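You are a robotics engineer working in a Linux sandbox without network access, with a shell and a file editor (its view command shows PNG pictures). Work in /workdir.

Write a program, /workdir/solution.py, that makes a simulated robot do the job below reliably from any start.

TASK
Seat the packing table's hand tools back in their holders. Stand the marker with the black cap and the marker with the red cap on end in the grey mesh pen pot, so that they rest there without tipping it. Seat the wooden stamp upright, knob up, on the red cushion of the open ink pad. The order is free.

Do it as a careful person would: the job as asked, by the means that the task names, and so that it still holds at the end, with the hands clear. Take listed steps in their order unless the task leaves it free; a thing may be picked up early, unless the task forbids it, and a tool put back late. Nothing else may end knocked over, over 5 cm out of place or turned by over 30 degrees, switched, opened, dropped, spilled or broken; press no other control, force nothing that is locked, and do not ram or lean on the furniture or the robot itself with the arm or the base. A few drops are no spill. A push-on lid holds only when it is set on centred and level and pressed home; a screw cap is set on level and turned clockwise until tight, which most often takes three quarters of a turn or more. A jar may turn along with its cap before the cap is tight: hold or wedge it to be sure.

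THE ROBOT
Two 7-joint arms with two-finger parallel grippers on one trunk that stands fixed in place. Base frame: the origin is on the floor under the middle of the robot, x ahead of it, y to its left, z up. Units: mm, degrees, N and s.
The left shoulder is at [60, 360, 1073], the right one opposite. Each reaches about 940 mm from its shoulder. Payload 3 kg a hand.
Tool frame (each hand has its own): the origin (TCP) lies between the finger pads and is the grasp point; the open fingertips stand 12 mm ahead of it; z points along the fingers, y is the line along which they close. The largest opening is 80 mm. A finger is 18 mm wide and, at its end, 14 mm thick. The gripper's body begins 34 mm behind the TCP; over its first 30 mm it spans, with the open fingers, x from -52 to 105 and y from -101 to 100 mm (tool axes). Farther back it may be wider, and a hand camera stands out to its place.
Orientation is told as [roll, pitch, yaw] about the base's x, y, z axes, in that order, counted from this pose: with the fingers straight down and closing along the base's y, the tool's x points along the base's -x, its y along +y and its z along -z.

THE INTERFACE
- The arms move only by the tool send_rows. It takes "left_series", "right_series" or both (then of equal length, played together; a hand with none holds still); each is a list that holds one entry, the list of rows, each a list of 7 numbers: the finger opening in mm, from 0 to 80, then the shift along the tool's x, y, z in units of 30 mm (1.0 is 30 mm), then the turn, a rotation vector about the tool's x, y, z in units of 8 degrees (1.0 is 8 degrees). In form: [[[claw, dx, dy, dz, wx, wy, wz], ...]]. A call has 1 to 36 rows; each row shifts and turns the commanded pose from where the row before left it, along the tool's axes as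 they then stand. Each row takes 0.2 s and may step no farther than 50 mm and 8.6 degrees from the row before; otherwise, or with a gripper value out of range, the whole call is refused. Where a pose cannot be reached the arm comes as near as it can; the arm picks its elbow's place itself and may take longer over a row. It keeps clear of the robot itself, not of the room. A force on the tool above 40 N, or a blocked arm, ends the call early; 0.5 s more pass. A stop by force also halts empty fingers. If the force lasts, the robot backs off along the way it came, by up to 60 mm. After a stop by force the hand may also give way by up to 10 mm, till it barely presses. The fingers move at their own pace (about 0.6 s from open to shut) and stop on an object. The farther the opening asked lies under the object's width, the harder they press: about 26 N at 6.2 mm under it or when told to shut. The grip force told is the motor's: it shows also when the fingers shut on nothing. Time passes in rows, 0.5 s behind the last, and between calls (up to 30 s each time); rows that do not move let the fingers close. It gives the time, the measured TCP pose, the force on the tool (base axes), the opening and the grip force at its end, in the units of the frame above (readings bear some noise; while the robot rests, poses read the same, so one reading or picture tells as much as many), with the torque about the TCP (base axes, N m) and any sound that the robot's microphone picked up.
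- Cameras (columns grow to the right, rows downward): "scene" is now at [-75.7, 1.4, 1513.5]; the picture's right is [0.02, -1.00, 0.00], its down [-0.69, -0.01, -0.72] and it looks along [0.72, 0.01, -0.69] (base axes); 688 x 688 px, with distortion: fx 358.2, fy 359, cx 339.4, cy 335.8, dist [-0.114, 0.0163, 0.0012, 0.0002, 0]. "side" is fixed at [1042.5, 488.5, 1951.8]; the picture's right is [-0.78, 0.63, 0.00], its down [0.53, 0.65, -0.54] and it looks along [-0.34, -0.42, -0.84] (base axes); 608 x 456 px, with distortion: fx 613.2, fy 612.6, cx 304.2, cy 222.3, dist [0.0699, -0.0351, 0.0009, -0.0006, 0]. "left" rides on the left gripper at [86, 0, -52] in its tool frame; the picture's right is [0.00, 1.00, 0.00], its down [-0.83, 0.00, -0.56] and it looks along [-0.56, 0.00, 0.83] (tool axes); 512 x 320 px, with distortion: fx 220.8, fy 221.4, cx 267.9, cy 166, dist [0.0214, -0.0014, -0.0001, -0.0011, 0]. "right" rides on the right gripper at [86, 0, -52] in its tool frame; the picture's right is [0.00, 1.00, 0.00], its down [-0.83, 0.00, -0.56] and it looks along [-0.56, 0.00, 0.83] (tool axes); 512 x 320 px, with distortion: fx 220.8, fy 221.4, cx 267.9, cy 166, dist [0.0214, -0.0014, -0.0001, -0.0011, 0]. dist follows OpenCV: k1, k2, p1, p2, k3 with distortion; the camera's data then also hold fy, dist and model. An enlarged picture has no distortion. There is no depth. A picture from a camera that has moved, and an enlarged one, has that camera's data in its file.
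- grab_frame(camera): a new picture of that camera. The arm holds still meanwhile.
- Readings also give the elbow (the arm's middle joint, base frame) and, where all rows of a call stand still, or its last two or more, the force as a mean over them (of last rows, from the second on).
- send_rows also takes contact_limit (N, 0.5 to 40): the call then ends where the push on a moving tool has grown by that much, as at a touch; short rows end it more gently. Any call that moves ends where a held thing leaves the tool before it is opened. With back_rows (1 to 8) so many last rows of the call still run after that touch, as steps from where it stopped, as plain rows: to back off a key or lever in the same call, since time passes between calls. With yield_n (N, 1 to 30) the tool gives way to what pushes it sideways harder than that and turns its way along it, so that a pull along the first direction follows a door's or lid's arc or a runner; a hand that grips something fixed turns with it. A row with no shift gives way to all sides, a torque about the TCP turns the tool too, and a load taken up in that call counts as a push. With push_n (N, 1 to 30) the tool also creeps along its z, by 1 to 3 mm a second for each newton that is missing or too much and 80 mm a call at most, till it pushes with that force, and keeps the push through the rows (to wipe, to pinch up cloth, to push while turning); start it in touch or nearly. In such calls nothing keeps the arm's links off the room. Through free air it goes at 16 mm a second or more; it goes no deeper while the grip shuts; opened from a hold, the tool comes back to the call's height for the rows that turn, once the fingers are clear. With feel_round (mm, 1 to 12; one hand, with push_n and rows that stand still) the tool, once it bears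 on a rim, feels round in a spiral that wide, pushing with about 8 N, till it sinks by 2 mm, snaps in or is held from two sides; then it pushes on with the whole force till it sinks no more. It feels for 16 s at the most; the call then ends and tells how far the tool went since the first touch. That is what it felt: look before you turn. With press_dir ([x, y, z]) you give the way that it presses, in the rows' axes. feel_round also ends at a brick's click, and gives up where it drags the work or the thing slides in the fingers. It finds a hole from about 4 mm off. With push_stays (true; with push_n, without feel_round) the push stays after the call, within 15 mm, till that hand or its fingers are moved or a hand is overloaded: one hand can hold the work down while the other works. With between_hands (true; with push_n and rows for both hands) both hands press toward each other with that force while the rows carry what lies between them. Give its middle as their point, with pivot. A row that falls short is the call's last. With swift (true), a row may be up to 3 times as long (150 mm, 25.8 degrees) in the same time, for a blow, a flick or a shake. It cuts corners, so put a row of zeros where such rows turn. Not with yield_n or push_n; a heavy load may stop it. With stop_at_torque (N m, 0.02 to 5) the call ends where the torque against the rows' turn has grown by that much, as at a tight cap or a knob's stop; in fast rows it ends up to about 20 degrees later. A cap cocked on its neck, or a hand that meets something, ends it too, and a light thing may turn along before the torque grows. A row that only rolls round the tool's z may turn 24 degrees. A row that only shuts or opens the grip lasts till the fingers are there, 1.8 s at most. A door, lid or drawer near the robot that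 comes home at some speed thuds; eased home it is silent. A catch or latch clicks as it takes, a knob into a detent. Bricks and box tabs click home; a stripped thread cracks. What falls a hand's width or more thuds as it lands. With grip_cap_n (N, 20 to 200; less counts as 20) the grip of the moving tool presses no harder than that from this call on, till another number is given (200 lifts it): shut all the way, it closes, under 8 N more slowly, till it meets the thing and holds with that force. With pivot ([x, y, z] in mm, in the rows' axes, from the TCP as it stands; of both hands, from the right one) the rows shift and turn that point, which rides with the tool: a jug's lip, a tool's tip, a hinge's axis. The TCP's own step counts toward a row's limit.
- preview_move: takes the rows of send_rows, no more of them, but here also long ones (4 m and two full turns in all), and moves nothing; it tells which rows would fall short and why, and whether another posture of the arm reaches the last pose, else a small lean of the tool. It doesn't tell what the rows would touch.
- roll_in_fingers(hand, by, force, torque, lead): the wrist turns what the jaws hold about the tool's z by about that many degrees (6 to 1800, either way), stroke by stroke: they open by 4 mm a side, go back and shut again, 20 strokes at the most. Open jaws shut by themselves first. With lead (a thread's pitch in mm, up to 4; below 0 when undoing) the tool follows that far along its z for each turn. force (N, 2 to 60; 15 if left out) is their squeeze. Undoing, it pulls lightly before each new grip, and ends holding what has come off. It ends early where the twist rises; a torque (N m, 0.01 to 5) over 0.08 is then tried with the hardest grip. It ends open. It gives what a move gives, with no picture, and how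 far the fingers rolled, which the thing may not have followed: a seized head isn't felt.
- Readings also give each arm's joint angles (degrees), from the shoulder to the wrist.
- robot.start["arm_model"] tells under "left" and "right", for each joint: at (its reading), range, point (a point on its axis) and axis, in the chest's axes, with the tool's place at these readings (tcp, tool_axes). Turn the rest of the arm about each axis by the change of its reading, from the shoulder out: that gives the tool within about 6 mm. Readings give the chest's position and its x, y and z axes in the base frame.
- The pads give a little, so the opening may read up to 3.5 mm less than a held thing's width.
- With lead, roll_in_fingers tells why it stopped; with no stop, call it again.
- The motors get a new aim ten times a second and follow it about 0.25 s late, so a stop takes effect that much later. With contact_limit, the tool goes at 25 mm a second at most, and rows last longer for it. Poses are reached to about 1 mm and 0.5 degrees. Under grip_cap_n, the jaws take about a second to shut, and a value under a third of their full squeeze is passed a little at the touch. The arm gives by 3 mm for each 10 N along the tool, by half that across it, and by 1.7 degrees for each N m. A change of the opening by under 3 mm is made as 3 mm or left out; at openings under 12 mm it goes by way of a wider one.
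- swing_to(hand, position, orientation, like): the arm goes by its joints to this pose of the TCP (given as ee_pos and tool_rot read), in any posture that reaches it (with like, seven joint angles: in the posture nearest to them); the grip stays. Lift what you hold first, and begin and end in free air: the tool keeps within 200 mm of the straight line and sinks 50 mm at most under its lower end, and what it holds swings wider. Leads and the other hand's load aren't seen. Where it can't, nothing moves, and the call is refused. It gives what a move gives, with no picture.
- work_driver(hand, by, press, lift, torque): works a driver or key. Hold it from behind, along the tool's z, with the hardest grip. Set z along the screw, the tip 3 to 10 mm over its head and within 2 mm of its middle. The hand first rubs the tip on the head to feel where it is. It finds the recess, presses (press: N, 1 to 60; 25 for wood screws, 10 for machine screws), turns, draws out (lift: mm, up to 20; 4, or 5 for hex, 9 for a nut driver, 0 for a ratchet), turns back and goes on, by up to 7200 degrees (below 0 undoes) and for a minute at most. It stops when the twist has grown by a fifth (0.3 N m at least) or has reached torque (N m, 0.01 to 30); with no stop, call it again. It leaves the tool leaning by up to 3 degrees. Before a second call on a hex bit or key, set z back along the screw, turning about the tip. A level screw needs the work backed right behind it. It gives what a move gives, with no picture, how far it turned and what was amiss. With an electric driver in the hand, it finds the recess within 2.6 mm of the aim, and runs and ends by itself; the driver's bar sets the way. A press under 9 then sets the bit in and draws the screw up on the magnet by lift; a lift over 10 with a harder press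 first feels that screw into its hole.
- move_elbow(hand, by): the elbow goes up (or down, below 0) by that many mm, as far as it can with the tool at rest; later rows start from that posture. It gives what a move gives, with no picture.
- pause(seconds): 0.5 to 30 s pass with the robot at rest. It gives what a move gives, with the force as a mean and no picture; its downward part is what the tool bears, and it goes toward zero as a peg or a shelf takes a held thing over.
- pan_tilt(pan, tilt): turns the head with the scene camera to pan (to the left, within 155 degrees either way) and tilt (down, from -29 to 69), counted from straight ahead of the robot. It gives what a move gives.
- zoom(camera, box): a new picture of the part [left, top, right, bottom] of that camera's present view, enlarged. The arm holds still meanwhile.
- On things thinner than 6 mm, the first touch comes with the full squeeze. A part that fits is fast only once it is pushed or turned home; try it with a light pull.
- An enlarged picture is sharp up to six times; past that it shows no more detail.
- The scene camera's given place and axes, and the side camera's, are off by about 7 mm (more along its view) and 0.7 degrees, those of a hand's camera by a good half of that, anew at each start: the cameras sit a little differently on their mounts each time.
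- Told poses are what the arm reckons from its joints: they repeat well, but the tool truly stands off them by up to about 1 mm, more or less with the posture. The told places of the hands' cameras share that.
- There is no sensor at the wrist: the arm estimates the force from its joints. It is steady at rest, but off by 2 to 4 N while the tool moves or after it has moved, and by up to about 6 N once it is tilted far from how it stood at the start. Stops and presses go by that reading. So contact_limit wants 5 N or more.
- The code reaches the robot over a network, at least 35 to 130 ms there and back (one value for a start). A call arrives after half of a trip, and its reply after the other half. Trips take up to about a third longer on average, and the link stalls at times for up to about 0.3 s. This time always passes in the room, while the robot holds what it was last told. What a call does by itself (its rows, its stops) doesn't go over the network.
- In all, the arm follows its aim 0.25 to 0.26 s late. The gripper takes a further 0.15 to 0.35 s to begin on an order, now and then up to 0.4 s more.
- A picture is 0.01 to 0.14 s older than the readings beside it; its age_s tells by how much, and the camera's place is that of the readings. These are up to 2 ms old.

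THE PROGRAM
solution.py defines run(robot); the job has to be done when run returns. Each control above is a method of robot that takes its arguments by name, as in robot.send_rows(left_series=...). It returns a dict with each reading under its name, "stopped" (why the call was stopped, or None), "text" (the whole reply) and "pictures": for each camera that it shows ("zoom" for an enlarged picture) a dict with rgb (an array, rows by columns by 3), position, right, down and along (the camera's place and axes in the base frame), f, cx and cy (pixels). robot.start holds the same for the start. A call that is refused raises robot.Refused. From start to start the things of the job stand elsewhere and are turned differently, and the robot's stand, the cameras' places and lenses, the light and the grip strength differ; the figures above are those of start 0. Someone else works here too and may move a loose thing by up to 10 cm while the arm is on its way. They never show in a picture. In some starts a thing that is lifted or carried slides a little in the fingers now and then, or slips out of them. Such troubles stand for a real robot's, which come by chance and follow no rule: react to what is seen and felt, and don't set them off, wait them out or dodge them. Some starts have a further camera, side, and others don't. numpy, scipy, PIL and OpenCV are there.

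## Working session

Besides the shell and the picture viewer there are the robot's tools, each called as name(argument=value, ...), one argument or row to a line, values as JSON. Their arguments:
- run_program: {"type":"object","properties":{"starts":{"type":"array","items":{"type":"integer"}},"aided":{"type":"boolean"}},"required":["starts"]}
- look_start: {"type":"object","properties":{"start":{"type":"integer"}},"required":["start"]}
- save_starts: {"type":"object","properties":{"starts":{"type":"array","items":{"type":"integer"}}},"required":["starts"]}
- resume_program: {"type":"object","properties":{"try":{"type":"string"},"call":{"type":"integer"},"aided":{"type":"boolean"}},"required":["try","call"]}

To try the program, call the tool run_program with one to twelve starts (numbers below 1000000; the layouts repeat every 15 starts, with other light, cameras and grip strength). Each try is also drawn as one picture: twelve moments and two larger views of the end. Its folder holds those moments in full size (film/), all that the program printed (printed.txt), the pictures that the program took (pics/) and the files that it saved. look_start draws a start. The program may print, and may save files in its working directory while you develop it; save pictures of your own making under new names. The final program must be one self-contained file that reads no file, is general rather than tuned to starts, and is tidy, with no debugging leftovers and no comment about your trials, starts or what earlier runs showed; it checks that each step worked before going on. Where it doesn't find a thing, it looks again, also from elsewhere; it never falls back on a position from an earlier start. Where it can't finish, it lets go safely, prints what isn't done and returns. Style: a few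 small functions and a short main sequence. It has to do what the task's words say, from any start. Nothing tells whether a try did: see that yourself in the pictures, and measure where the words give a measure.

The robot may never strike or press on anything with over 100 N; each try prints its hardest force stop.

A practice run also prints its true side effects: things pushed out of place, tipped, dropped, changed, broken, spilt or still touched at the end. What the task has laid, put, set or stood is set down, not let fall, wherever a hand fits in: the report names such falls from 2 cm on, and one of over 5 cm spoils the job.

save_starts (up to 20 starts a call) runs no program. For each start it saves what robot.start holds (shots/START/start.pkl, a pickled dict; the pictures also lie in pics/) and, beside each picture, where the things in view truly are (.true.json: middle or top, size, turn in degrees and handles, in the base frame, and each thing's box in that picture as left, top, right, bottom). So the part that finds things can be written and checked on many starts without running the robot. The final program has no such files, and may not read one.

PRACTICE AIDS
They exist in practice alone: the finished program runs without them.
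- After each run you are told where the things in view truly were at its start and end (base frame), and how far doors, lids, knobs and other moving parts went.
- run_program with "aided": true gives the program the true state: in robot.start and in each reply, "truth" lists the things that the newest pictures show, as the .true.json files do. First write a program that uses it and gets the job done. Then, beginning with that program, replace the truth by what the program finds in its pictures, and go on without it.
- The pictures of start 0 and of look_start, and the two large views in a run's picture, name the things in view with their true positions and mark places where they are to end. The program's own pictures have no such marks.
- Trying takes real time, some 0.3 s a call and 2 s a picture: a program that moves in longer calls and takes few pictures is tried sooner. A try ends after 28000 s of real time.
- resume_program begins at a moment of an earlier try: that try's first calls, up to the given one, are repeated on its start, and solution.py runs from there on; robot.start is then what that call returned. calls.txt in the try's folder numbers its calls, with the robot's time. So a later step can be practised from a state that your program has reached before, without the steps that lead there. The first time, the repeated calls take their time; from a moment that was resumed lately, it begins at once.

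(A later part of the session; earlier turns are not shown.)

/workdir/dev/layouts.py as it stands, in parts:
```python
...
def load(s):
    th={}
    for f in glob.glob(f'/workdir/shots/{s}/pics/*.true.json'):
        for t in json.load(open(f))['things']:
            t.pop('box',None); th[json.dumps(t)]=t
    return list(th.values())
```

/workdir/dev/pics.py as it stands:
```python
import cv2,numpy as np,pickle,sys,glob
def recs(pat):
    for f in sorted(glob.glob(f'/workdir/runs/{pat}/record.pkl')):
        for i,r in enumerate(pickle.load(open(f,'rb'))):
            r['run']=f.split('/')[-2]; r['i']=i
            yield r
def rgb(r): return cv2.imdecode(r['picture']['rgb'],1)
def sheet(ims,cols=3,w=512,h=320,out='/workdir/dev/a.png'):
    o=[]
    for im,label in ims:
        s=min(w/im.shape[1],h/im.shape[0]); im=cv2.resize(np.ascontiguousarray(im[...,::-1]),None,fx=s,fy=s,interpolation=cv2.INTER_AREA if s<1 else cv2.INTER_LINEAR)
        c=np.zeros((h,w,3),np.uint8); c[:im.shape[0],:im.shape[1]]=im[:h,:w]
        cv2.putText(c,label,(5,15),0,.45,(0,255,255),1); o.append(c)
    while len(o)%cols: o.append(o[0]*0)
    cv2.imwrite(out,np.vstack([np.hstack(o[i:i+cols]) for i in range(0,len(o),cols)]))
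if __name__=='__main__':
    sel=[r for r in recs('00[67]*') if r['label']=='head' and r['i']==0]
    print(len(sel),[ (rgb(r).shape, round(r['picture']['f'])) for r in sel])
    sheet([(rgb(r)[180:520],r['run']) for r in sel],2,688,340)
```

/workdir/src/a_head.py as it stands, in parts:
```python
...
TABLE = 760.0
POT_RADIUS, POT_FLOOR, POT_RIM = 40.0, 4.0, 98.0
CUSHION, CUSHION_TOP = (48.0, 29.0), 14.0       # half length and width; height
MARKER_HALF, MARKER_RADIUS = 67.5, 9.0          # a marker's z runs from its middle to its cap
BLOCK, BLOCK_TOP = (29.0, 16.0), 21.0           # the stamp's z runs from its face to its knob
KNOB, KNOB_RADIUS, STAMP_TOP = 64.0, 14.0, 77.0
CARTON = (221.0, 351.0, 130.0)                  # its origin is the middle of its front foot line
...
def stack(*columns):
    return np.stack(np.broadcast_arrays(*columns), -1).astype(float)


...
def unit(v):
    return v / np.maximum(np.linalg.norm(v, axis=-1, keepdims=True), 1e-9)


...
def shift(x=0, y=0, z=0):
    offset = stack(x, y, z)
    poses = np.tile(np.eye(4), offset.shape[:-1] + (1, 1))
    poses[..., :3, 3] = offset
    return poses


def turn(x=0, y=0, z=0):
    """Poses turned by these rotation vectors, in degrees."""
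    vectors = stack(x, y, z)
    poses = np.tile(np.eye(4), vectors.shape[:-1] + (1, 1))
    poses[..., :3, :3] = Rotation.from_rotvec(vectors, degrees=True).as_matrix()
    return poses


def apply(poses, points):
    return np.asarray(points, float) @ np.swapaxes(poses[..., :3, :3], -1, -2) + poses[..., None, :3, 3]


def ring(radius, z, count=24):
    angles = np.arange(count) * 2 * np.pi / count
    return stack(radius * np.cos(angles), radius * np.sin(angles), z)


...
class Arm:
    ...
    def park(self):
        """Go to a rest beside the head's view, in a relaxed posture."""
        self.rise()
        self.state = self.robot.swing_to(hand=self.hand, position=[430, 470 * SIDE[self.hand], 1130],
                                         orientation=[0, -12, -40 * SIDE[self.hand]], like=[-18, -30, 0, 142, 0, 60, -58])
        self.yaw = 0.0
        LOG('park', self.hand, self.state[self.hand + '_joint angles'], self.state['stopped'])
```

```bash
cd /workdir && cat > dev/hand.py <<'EOF'
import pickle,cv2,numpy as np
out=pickle.load(open('runs/008_start0/hand.pkl','rb'))
ims=[]
for k,(T,p) in enumerate(out):
    a=0 if k in (0,3) else 1
    u,w=np.meshgrid(np.arange(-150,150,.5),np.arange(-270,30,.5))
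    P=np.zeros(u.shape+(3,)); P[...,a]=u; P[...,2]=w
    Q=P@T[:3,:3].T+T[:3,3]-p['position']
    d=Q@p['along']; im=cv2.remap(np.ascontiguousarray(p['rgb'][...,::-1]),(p['cx']+p['f']*(Q@p['right'])/d).astype('f'),(p['cy']+p['f']*(Q@p['down'])/d).astype('f'),1)
    im=(255*(im/255)**.6).astype('uint8')
    for g in range(-150,151,50): cv2.line(im,(2*(g+150),0),(2*(g+150),600),(0,255,255),1); cv2.putText(im,'xy'[a]+str(g),(2*(g+150),595),0,.45,(0,255,255))
    for g in range(-250,1,50): cv2.line(im,(0,2*(g+270)),(600,2*(g+270)),(0,255,255),1); cv2.putText(im,str(g),(0,2*(g+270)),0,.45,(0,255,255))
    ims.append(im)
cv2.imwrite('dev/a.png',np.vstack([np.hstack(ims[:2]),np.hstack(ims[2:])]))
EOF
python3 dev/hand.py
```

```text
(no output)
```

View /workdir/dev/a.png

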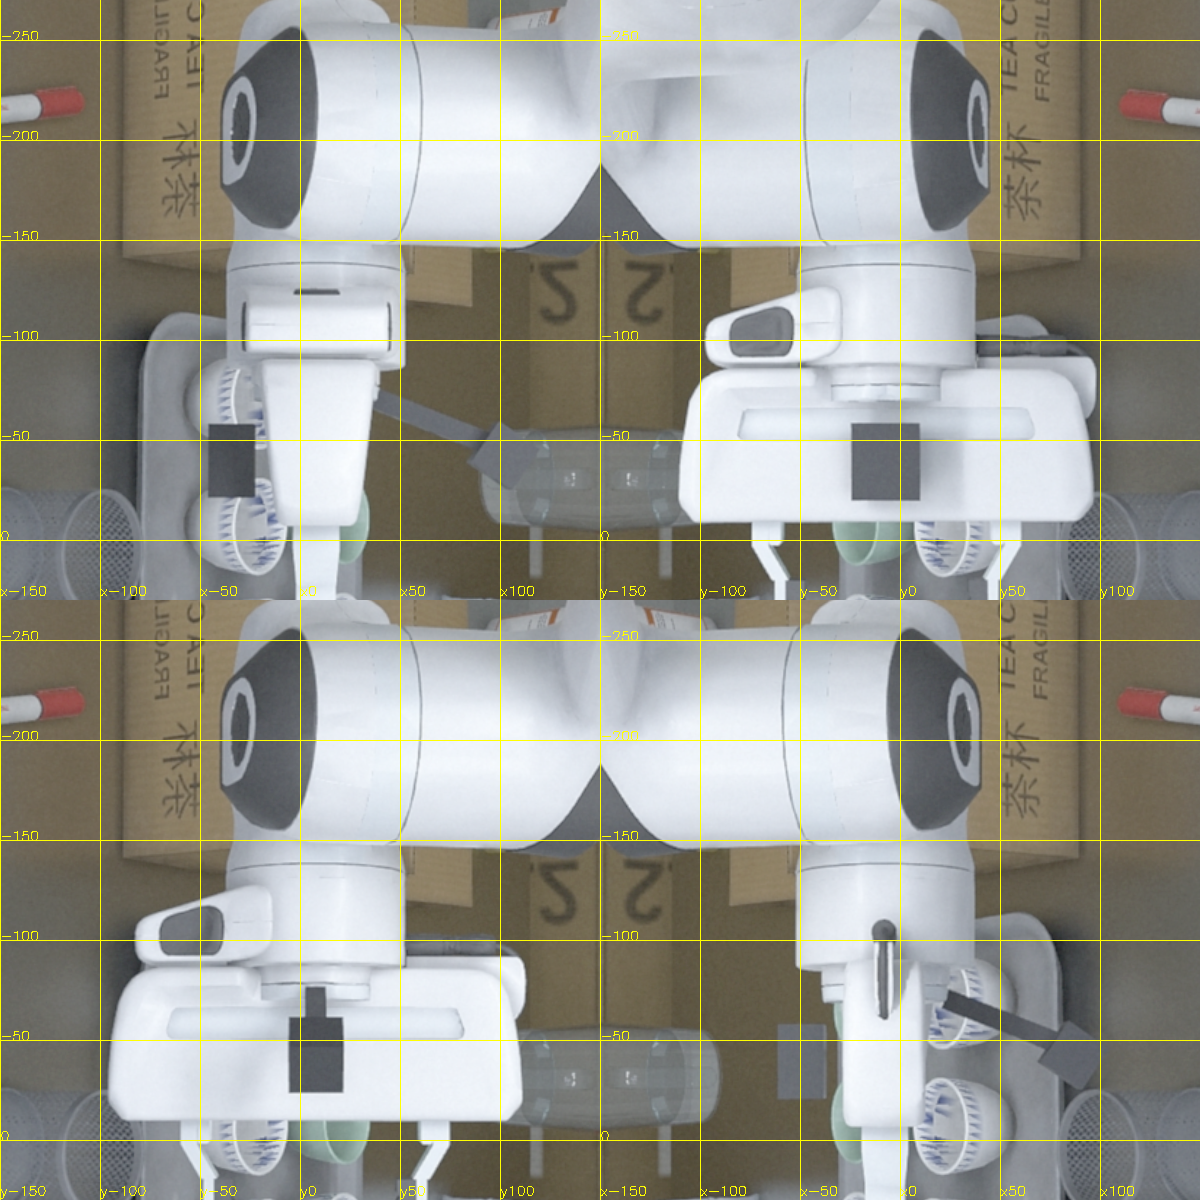

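```bash
cd /workdir && python3 - <<'EOF'
import sys; sys.path.insert(0,'/workdir/dev')
from pics import *
R=list(recs('007_start[258]'))
def last(run,name,k=-1): return [r for r in R if r['run']==run and r['label']=='headzoom' and r['name']==name][k]
sel=[last('007_start2','stamp'),last('007_start8','stamp',0),last('007_start8','stamp'),last('007_start8','pot'),last('007_start2','pot',0),last('007_start5','pot'),last('007_start8','black marker'),last('007_start5','red marker'),last('007_start5','pad')]
sheet([(rgb(r)[94:594,94:594],f"{r['run']} {r['name']}") for r in sel],3,500,500)
EOF
```

```text
(no output)
```

View /workdir/dev/a.png

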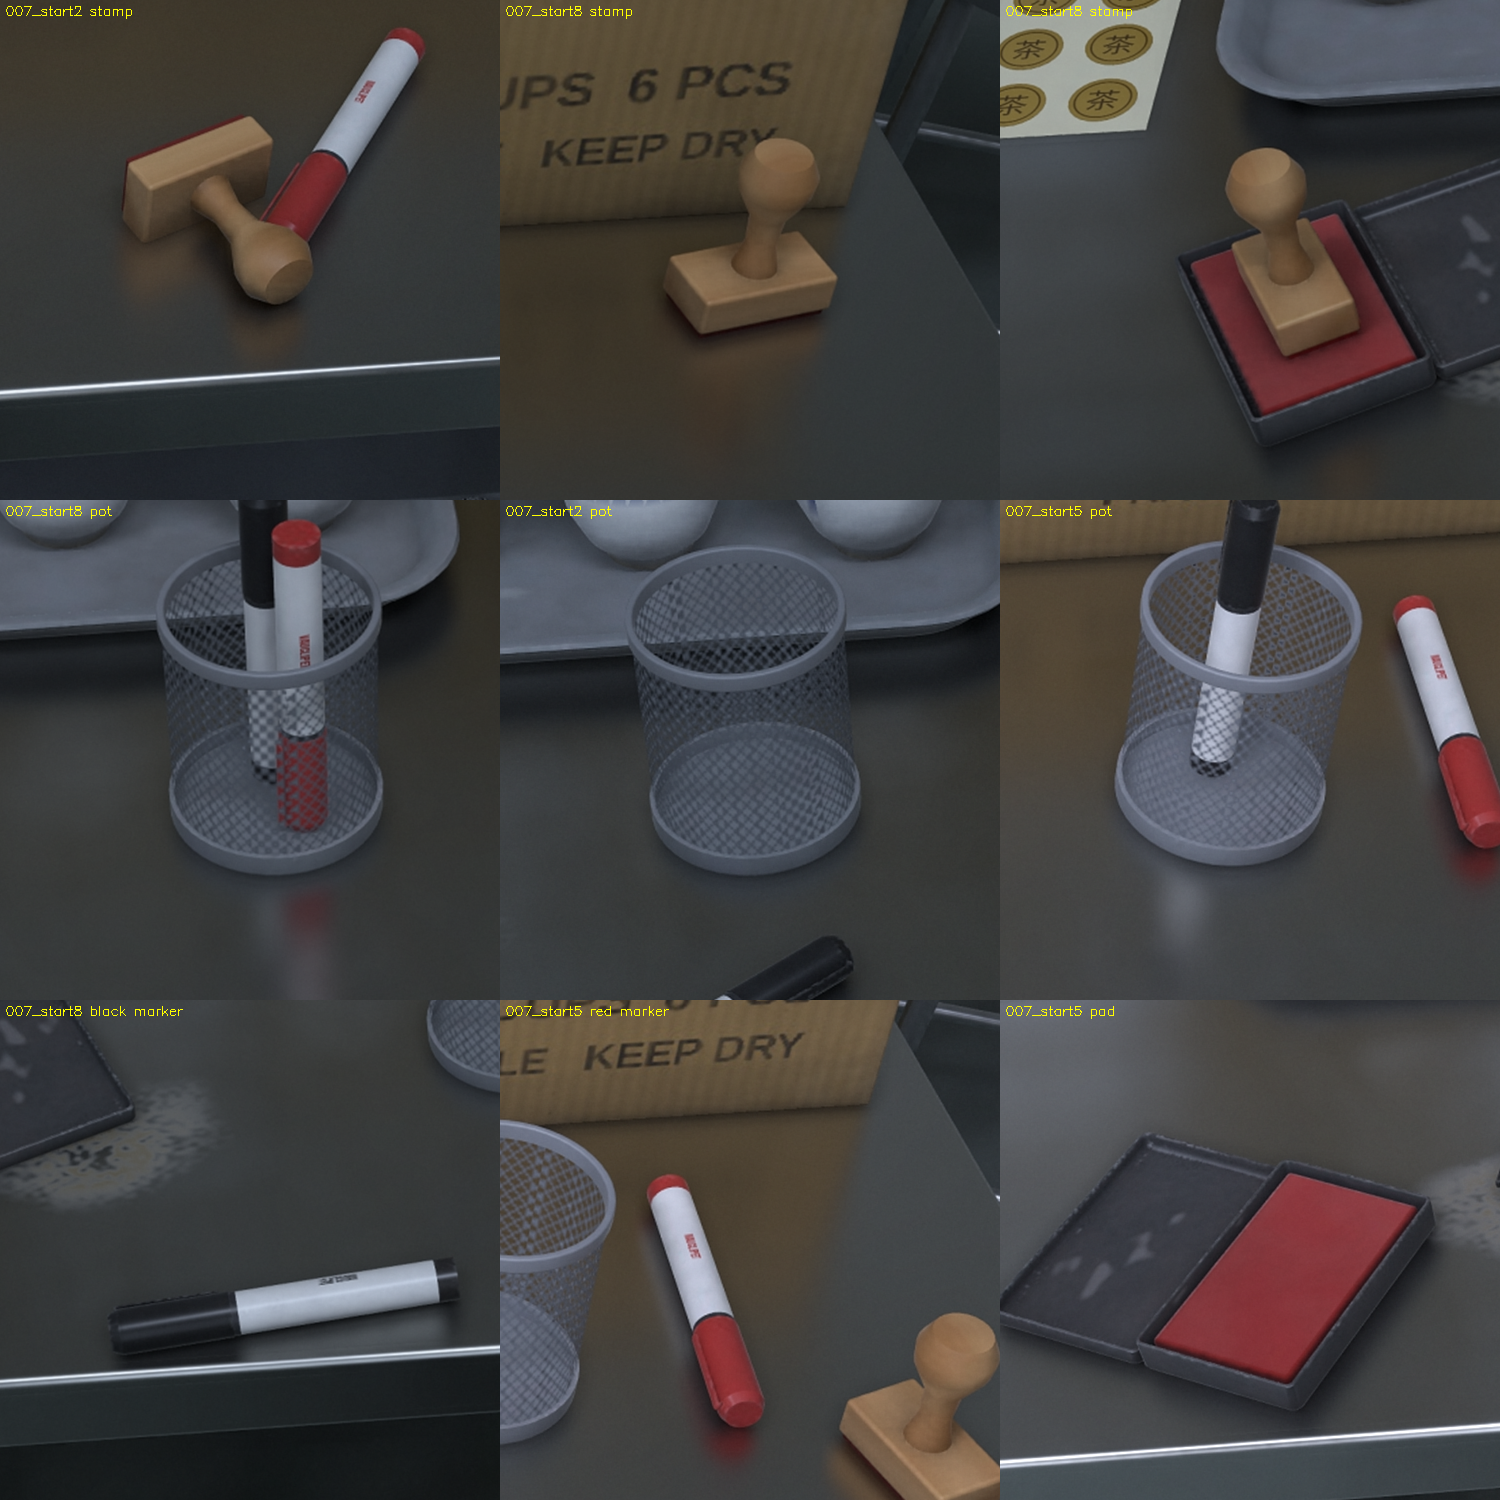

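```bash
cd /workdir && cat > src/b_see.py <<'EOF'


# ---------------------------------------------------------------- shapes as seen
# A probe is a point on an edge: its place, its surface normal, the edge's direction, the range of
# cosines between normal and line of sight in which it shows, and the way that the colour changes
# from its outer to its inner side (all zero where that depends on the background).

ANY, LIGHT, DARK = np.zeros(3), np.array([0, 1.0, 0]), np.array([-1.0, 0, 0])
RED, WOOD, GREY = np.array([1.0, -1, 0]), np.array([2.0, -1, -1]), np.array([-0.7, 0, 1.5])


def probes(points, normals, tangents, window, colour):
    return np.hstack([np.broadcast_to(part, (len(points), np.shape(part)[-1]))
                      for part in (points, normals, tangents, window, colour)])


def outline(profile, colour):
    """Probes on the outline of a turned shape with this profile of (radius, z)."""
    normals = unit(np.gradient(np.array(profile, float), axis=0)[:, ::-1] * [1, -1])
    return np.vstack([probes(ring(*point, 18), ring(*normal, 18), ANY, (-0.174, 0.174), colour)
                      for point, normal in zip(profile, normals)])


def band(radius, z, colour, least=0.2, count=24):
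    """Probes round a turned shape; their inner side is the upper one."""
    outward = ring(1, 0, count)
    return probes(ring(radius, z, count), outward, np.cross([0, 0, 1], outward), (least, 1), colour)


def face(pose, half_x, half_y, colour, step=8):
    """Probes round a rectangle that faces along the pose's z."""
    corners = apply(pose, [[half_x, -half_y, 0], [half_x, half_y, 0], [-half_x, half_y, 0], [-half_x, -half_y, 0]])
    return np.vstack([probes(np.linspace(a, b, int(np.linalg.norm(b - a) / step) + 3)[1:-1], pose[:3, 2], unit(b - a), (0.05, 1), colour)
                      for a, b in zip(corners, np.roll(corners, -1, 0))])


def marker_probes(cap):
    return np.vstack([outline(stack(8.5, np.linspace(-55, 13, 7)), ANY), outline(stack(9.3, np.linspace(23, 62, 5)), cap),
                      band(8.5, -59.5, LIGHT), band(8.5, 17.5, -LIGHT), band(8, -MARKER_HALF, ANY, -1, 8), band(8, MARKER_HALF, ANY, -1, 8)])


def stamp_probes():
    (x, y), z = BLOCK, (BLOCK_TOP - 3) / 2
    block = shift(z=BLOCK_TOP - z)
    handle = [(8, 27), (7, 33), (6.5, 39), (7.5, 45), (10.5, 51), (13.3, 57), (14.7, 63), (14.2, 69), (12, 74)]
    return np.vstack([outline(handle, WOOD), outline(handle, ANY), band(10, STAMP_TOP, ANY, -1, 10),
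                      face(block @ shift(z=z), x, y, WOOD), face(block @ shift(z=-z) @ turn(180), x, y, ANY)]
                     + [face(block @ turn(z=a) @ shift(x) @ turn(y=90), z, y, WOOD) for a in (0, 180)]
                     + [face(block @ turn(z=a) @ shift(y=y) @ turn(-90), x, z, WOOD) for a in (0, 180)])


PROBES = {
    "red marker": marker_probes(RED),
    "black marker": marker_probes(DARK),
    "stamp": stamp_probes(),
    "pot": np.vstack([outline(stack(39.5, np.linspace(10, 90, 10)), ANY), band(POT_RADIUS, 0, ANY, 0, 48),
                      band(POT_RADIUS, POT_RIM, ANY, -1, 36), band(POT_RADIUS, POT_RIM - 6, ANY, -1, 36), band(39, 8, ANY, -1, 24)]),
    "pad": np.vstack([face(shift(z=CUSHION_TOP), *CUSHION, RED, 4), face(shift(0, 72, 6), 55, 36, ANY, 12)]),
    "carton": face(shift(z=CARTON[2] / 2) @ turn(y=-90), CARTON[2] / 2, CARTON[1] / 2, WOOD / 2 + LIGHT / 2, 10),
}


# ---------------------------------------------------------------- fitting shapes to pictures

def project(picture, points):
    """The pixels at which the picture shows these points."""
    seen = (points - picture["position"]) @ np.transpose([picture["right"], picture["down"], picture["along"]])
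    flat = seen[..., :2] / np.maximum(seen[..., 2:], 1)
    k1, k2 = picture.get("dist", (0, 0))[:2]
    r2 = np.minimum((flat ** 2).sum(-1, keepdims=True), 3)
    return flat * (1 + k1 * r2 + k2 * r2 ** 2) * picture["f"] + [picture["cx"], picture["cy"]]


def slopes(picture, blur):
    """The steps of each colour's logarithm across and down the picture, at this blur in pixels."""
    smooth = cv2.GaussianBlur(np.log(picture["rgb"].astype(np.float32) + 12), (0, 0), blur)
    steps = np.stack([cv2.Sobel(smooth, -1, 1, 0), cv2.Sobel(smooth, -1, 0, 1)], 2) * np.hypot(blur, 0.7) / 3.2
    steps[[0, -1]] = steps[:, [0, -1]] = 0
    return steps


def match(picture, steps, model, poses):
    """How well the picture's edges agree with the probes at each pose: 1 at best, 0 for chance."""
    points, normals = model[:, :3], model[:, 3:6]
    eyes = np.einsum("nji,nj->ni", poses[:, :3, :3], picture["position"] - poses[:, :3, 3])
    ranges = np.sqrt((eyes ** 2).sum(1)[:, None] - 2 * eyes @ points.T + (points ** 2).sum(1))
    facing = (eyes @ normals.T - (points * normals).sum(1)) / ranges
    which, probe = np.nonzero((facing >= model[:, 9]) & (facing <= model[:, 10]))
    point, normal, tangent, _, colour = np.split(model[probe], [3, 6, 9, 11], 1)
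    outward = np.where(tangent.any(1, keepdims=True), np.cross(tangent, eyes[which] - point), normal)
    turned = poses[which, :3, :3]
    u, v = np.rint(project(picture, np.einsum("nij,nj->ni", turned, point) + poses[which, :3, 3])).astype(int).T
    x, y = unit(np.einsum("nij,nj->ni", turned, outward) @ np.transpose([picture["right"], picture["down"]])).T[..., None]
    step = steps[v.clip(0, len(steps) - 1), u.clip(0, steps.shape[1] - 1)]
    across, along = step[:, 0] * x + step[:, 1] * y, step[:, 0] * y - step[:, 1] * x
    signed = colour.any(1)
    across = np.where(signed, -(across * colour).sum(1), np.linalg.norm(across, axis=1) * 0.7)
    along = np.where(signed, abs((along * colour).sum(1)), np.linalg.norm(along, axis=1) * 0.7)
    agree = (across - np.sign(across) * np.minimum(along, np.where(signed, abs(across), along))) / np.sqrt(across ** 2 + along ** 2 + 0.15 ** 2)
    return np.bincount(which, agree, len(poses)) / np.maximum(np.bincount(which, None, len(poses)), 1)


def fit(picture, name, guesses, spread, about=None, count=3000):
    """The thing's best pose and its match. Each guess may shift and turn by the spread, in the frame about."""
    random = np.random.default_rng(0)
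    guesses = np.reshape(guesses, (-1, 4, 4))
    about = shift(*guesses[0, :3, 3]) if about is None else about
    pixels_per_mm = picture["f"] / np.linalg.norm(guesses[0, :3, 3] - picture["position"])
    starts = np.linalg.inv(about) @ guesses[random.integers(len(guesses), size=count)]
    moves = random.uniform(-1, 1, (count, 1, 6)) * spread
    for blur, keep in zip((3.5, 3.5, 3, 2.5, 2, 1.5, 1, 1, 0.7, 0.7), (80, 40, 20, 10, 6, 3, 2, 1, 1, 1)):
        steps = slopes(picture, max(blur * pixels_per_mm, 0.8))
        poses = about @ shift(*moves[..., :3].T).swapaxes(0, 1) @ turn(*moves[..., 3:].T).swapaxes(0, 1) @ starts[:, None]
        batches = np.array_split(poses.reshape(-1, 4, 4), poses.size // 16000 + 1)
        scores = np.concatenate([match(picture, steps, PROBES[name], batch) for batch in batches]).reshape(poses.shape[:2])
        best = np.argsort(-scores.max(1))[:keep]
        child = scores[best].argmax(1)
        pose, score = poses[best[0], child[0]], scores.max()
        jitter = random.normal(0, 1.5 * blur, (keep, 800 // keep + 10, 6)) * random.uniform(0.2, 1, (keep, 800 // keep + 10, 1))
        jitter[:, 0] = 0
        starts, moves = starts[best], np.clip(moves[best, child][:, None] + jitter, np.negative(spread), spread)
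    return pose, score
EOF
cat > dev/lib.py <<'EOF'
import sys,time; sys.path.insert(0,'/workdir/dev')
from pics import *
import os
os.environ['OMP_NUM_THREADS']='1'
exec(open('/workdir/src/a_head.py').read()); exec(open('/workdir/src/b_see.py').read())
np.set_printoptions(suppress=True,linewidth=200,precision=1)
def pic(r):
    p=dict(r['picture']); p['rgb']=rgb(r)
    for k in ('position','right','down','along'): p[k]=np.array(p[k],float)
    return p
def truths(name,truth):
    key={"pot":"pen pot","pad":"ink pad","stamp":"inspection stamp"}.get(name,"marker pen")
    return [t for t in truth if t["name"]==key and ("top" if name in("pad","pot") else "centre") in t]
def tposes(name,truth):
    out=[]
    for t in truths(name,truth):
        if name=='pad': out.append(shift(*t["top"][:2],TABLE)@turn(z=t["yaw"]))
        elif name=='pot': out.append(shift(*t["top"][:2],TABLE))
        elif name=='stamp':
            if t['tilt']>50: out+=[shift(*t['centre'])@turn(z=t['yaw']+a)@turn(90)@shift(z=-38.5) for a in (0,180)]
            else: out.append(shift(*t['centre'])@turn(z=t['yaw'])@shift(z=-38.5))
        else: out+=[shift(*t['centre'])@turn(z=t['yaw'])@turn(y=90-u*t['tilt']) for u in ((1,-1) if t['tilt']>1 else (1,))]
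    return out
def draw(p,name,pose,im=None,col=(0,255,0)):
    im=p['rgb'].copy() if im is None else im
    M=PROBES[name]; P=apply(pose,M[:,:3]); n=M[:,3:6]@pose[:3,:3].T
    f=(unit(p['position']-P)*n).sum(1); ok=(f>=M[:,9])&(f<=M[:,10])
    for u,v in project(p,P[ok]):
        if abs(u)<5000 and abs(v)<5000: cv2.circle(im,(int(round(u*4)),int(round(v*4))),4,col,-1,cv2.LINE_AA,2)
    return im
def crop(p,im,point,mm):
    u,v=project(p,np.array(point)); r=int(mm*p['f']/np.linalg.norm(point-p['position']))
    return cv2.getRectSubPix(im,(2*r,2*r),(float(u),float(v)))
EOF
cat > dev/t1.py <<'EOF'
from lib import *
R=list(recs('007_start[258]'))
def last(run,name,k=-1): return [r for r in R if r['run']==run and r['label']=='headzoom' and r['name']==name][k]
sel=[last('007_start2','stamp'),last('007_start8','stamp',0),last('007_start8','stamp'),last('007_start8','pot'),last('007_start2','pot',0),last('007_start5','pot'),last('007_start8','black marker'),last('007_start5','red marker'),last('007_start5','pad')]
print(sel[0]['picture'].keys(), [r['picture'].keys() for r in R if r['label']=='pick'][0])
ims=[]
for r in sel:
    p=pic(r); n=r['name']; t=time.time()
    G=tposes(n,r['truth'])
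    pose,s=max((fit(p,n,g,(40,40,0,0,0,15)) for g in G),key=lambda a:a[1])
    print(n,round(s,2),min((pose[:3,3]-g[:3,3] for g in G),key=np.linalg.norm),round((time.time()-t)/len(G),2))
    ims.append((crop(p,draw(p,n,pose),apply(pose,[[0,0,0 if 'marker' in n else 45]])[0],60 if n=='stamp' else 80),n))
sheet(ims,3,500,500)
EOF
cd dev && python3 t1.py
```

```text
dict_keys(['position', 'right', 'down', 'along', 'f', 'cx', 'cy', 'age_s', 'rgb']) dict_keys(['position', 'right', 'down', 'along', 'f', 'cx', 'cy', 'fy', 'dist', 'model', 'age_s', 'rgb'])Traceback (most recent call last):
  File "/workdir/dev/t1.py", line 10, in <module>
    pose,s=max((fit(p,n,g,(40,40,0,0,0,15)) for g in G),key=lambda a:a[1])
           ~~~^^^^^^^^^^^^^^^^^^^^^^^^^^^^^^^^^^^^^^^^^^^^^^^^^^^^^^^^^^^^
  File "/workdir/dev/t1.py", line 10, in <genexpr>
    pose,s=max((fit(p,n,g,(40,40,0,0,0,15)) for g in G),key=lambda a:a[1])
                ~~~^^^^^^^^^^^^^^^^^^^^^^^^
  File "<string>", line 113, in fit
  File "<string>", line 61, in turn
  File "scipy/spatial/transform/_rotation.pyx", line 1280, in scipy.spatial.transform._rotation.Rotation.from_rotvec
ValueError: Expected `rot_vec` to have shape (3,) or (N, 3), got (1, 3000, 3)
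```

View /workdir/dev/a.png

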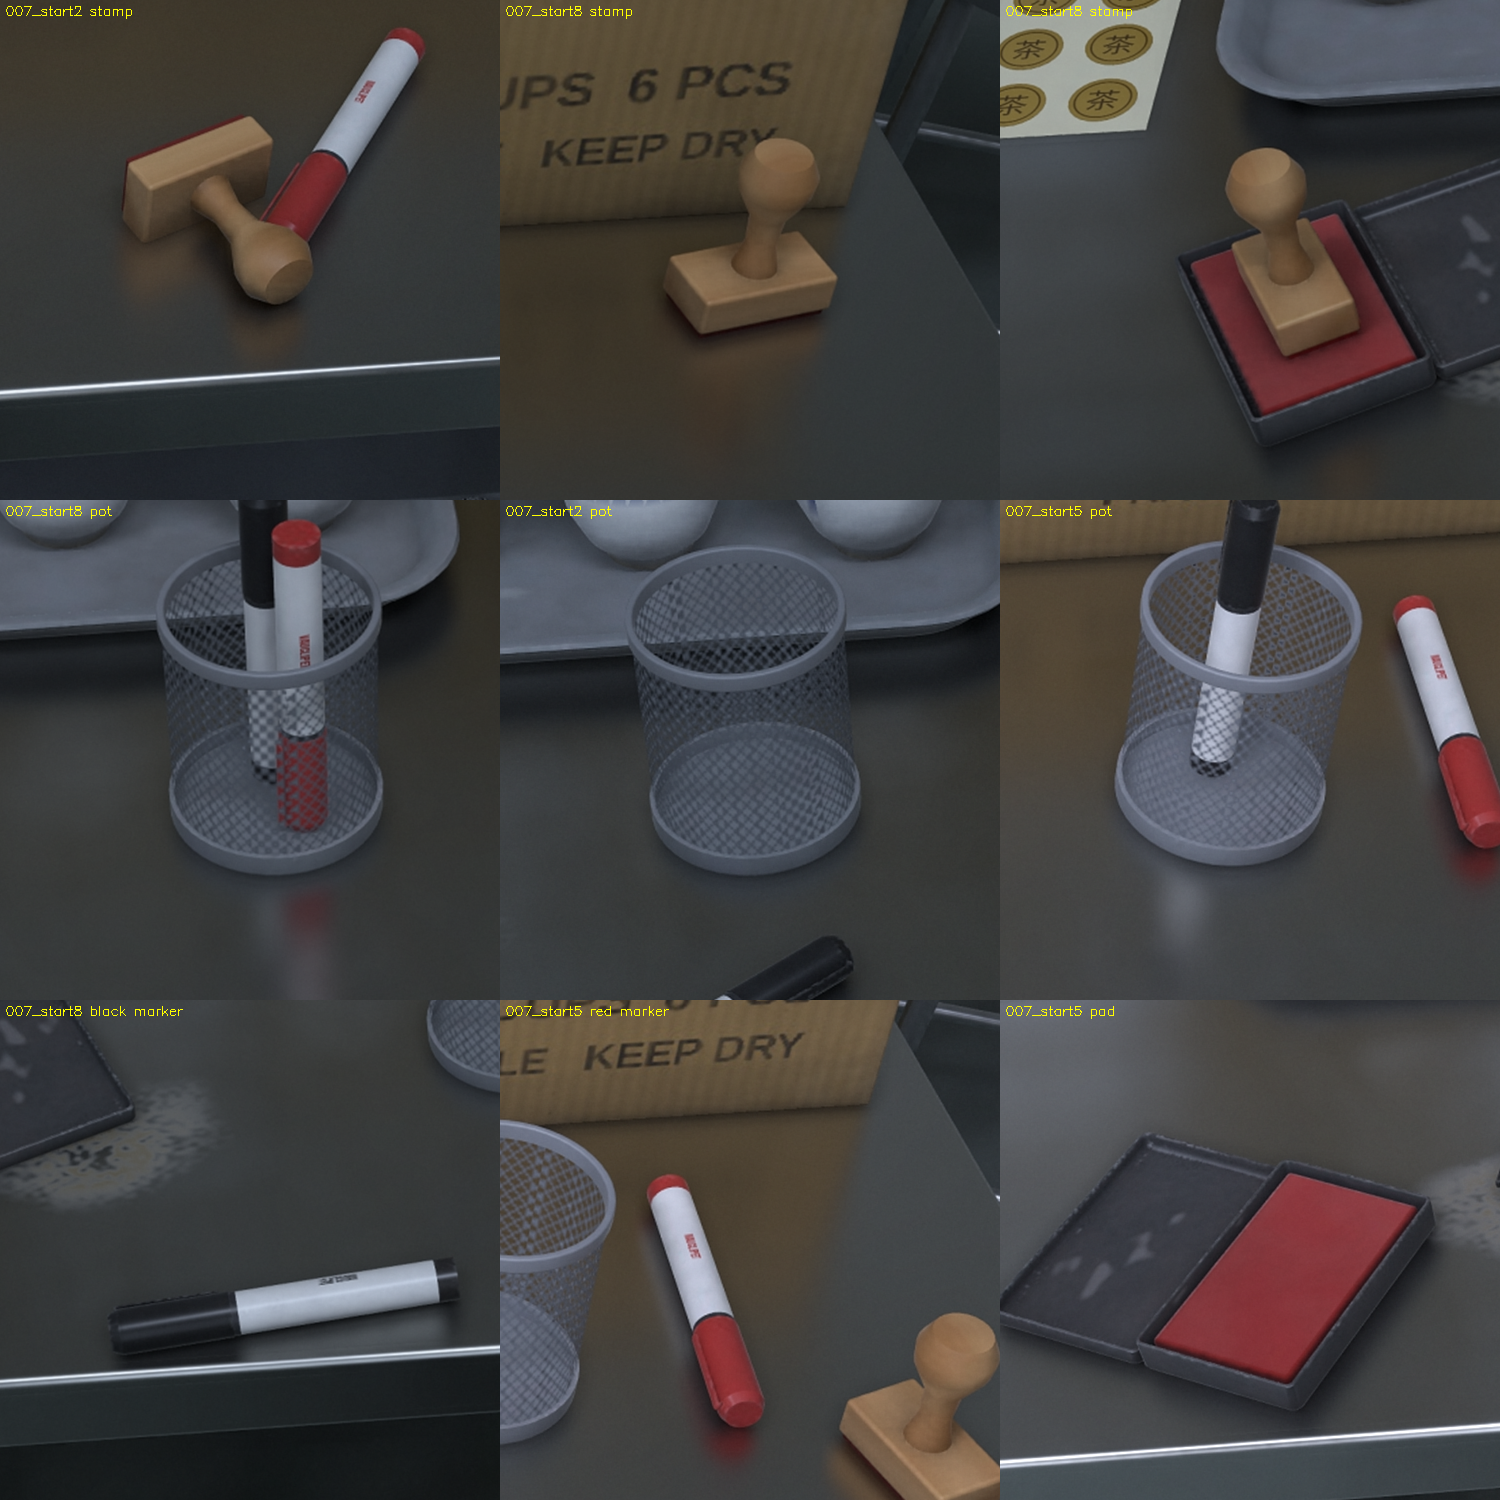

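```bash
cd /workdir && python3 - <<'EOF'
s=open('src/b_see.py').read()
a=s.index('def fit(')
s=s[:a]+'''def fit(picture, name, guesses, spread, about=None, count=3000):
    """The thing's best pose and its match. Each guess may shift and turn by the spread, in the frame about."""
    random = np.random.default_rng(0)
    guesses = np.reshape(guesses, (-1, 4, 4))
    about = shift(*guesses[0, :3, 3]) if about is None else about
    pixels_per_mm = picture["f"] / np.linalg.norm(about[:3, 3] - picture["position"])
    starts = np.linalg.inv(about) @ guesses[random.integers(len(guesses), size=count)]
    moves, brood = random.uniform(-1, 1, (count, 6)) * spread, 1
    for blur, keep in zip((3.5, 3.5, 3, 2.5, 2, 1.5, 1, 1, 0.7, 0.7), (80, 40, 20, 10, 6, 3, 2, 1, 1, 1)):
        steps = slopes(picture, max(blur * pixels_per_mm, 0.8))
        poses = about @ shift(*moves.T[:3]) @ turn(*moves.T[3:]) @ starts
        scores = np.concatenate([match(picture, steps, PROBES[name], batch)
                                 for batch in np.array_split(poses, len(poses) // 500 + 1)])
        fittest = scores.reshape(-1, brood).argmax(1) + np.arange(0, len(scores), brood)
        brood = 400 // keep + 15
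        parents = np.repeat(fittest[np.argsort(-scores[fittest])[:keep]], brood)
        jitter = random.normal(0, 1.5 * blur, (len(parents), 6)) * (np.arange(len(parents)) % brood / brood)[:, None]
        starts, moves = starts[parents], np.clip(moves[parents] + jitter, np.negative(spread), spread)
    return poses[scores.argmax()], scores.max()
'''
open('src/b_see.py','w').write(s)
EOF
cd dev && python3 t1.py
```

```text
dict_keys(['position', 'right', 'down', 'along', 'f', 'cx', 'cy', 'age_s', 'rgb']) dict_keys(['position', 'right', 'down', 'along', 'f', 'cx', 'cy', 'fy', 'dist', 'model', 'age_s', 'rgb'])
stamp 0.4 [17.7  1.8  0. ] 0.98
stamp 0.42 [ 17.  -18.2   0. ] 0.87
stamp 0.19 [ -7.8 -33.    0. ] 0.86
pot 0.56 [12.1 -9.3  0. ] 1.09
pot 0.6 [14.4  1.9  0. ] 1.09
pot 0.61 [18.4  0.7  0. ] 0.93
black marker 0.55 [ 6.3 -7.8  0. ] 0.65
red marker 0.74 [17.6  0.1  0. ] 0.6
pad 0.55 [ 8.5 -1.8  0. ] 0.78
```

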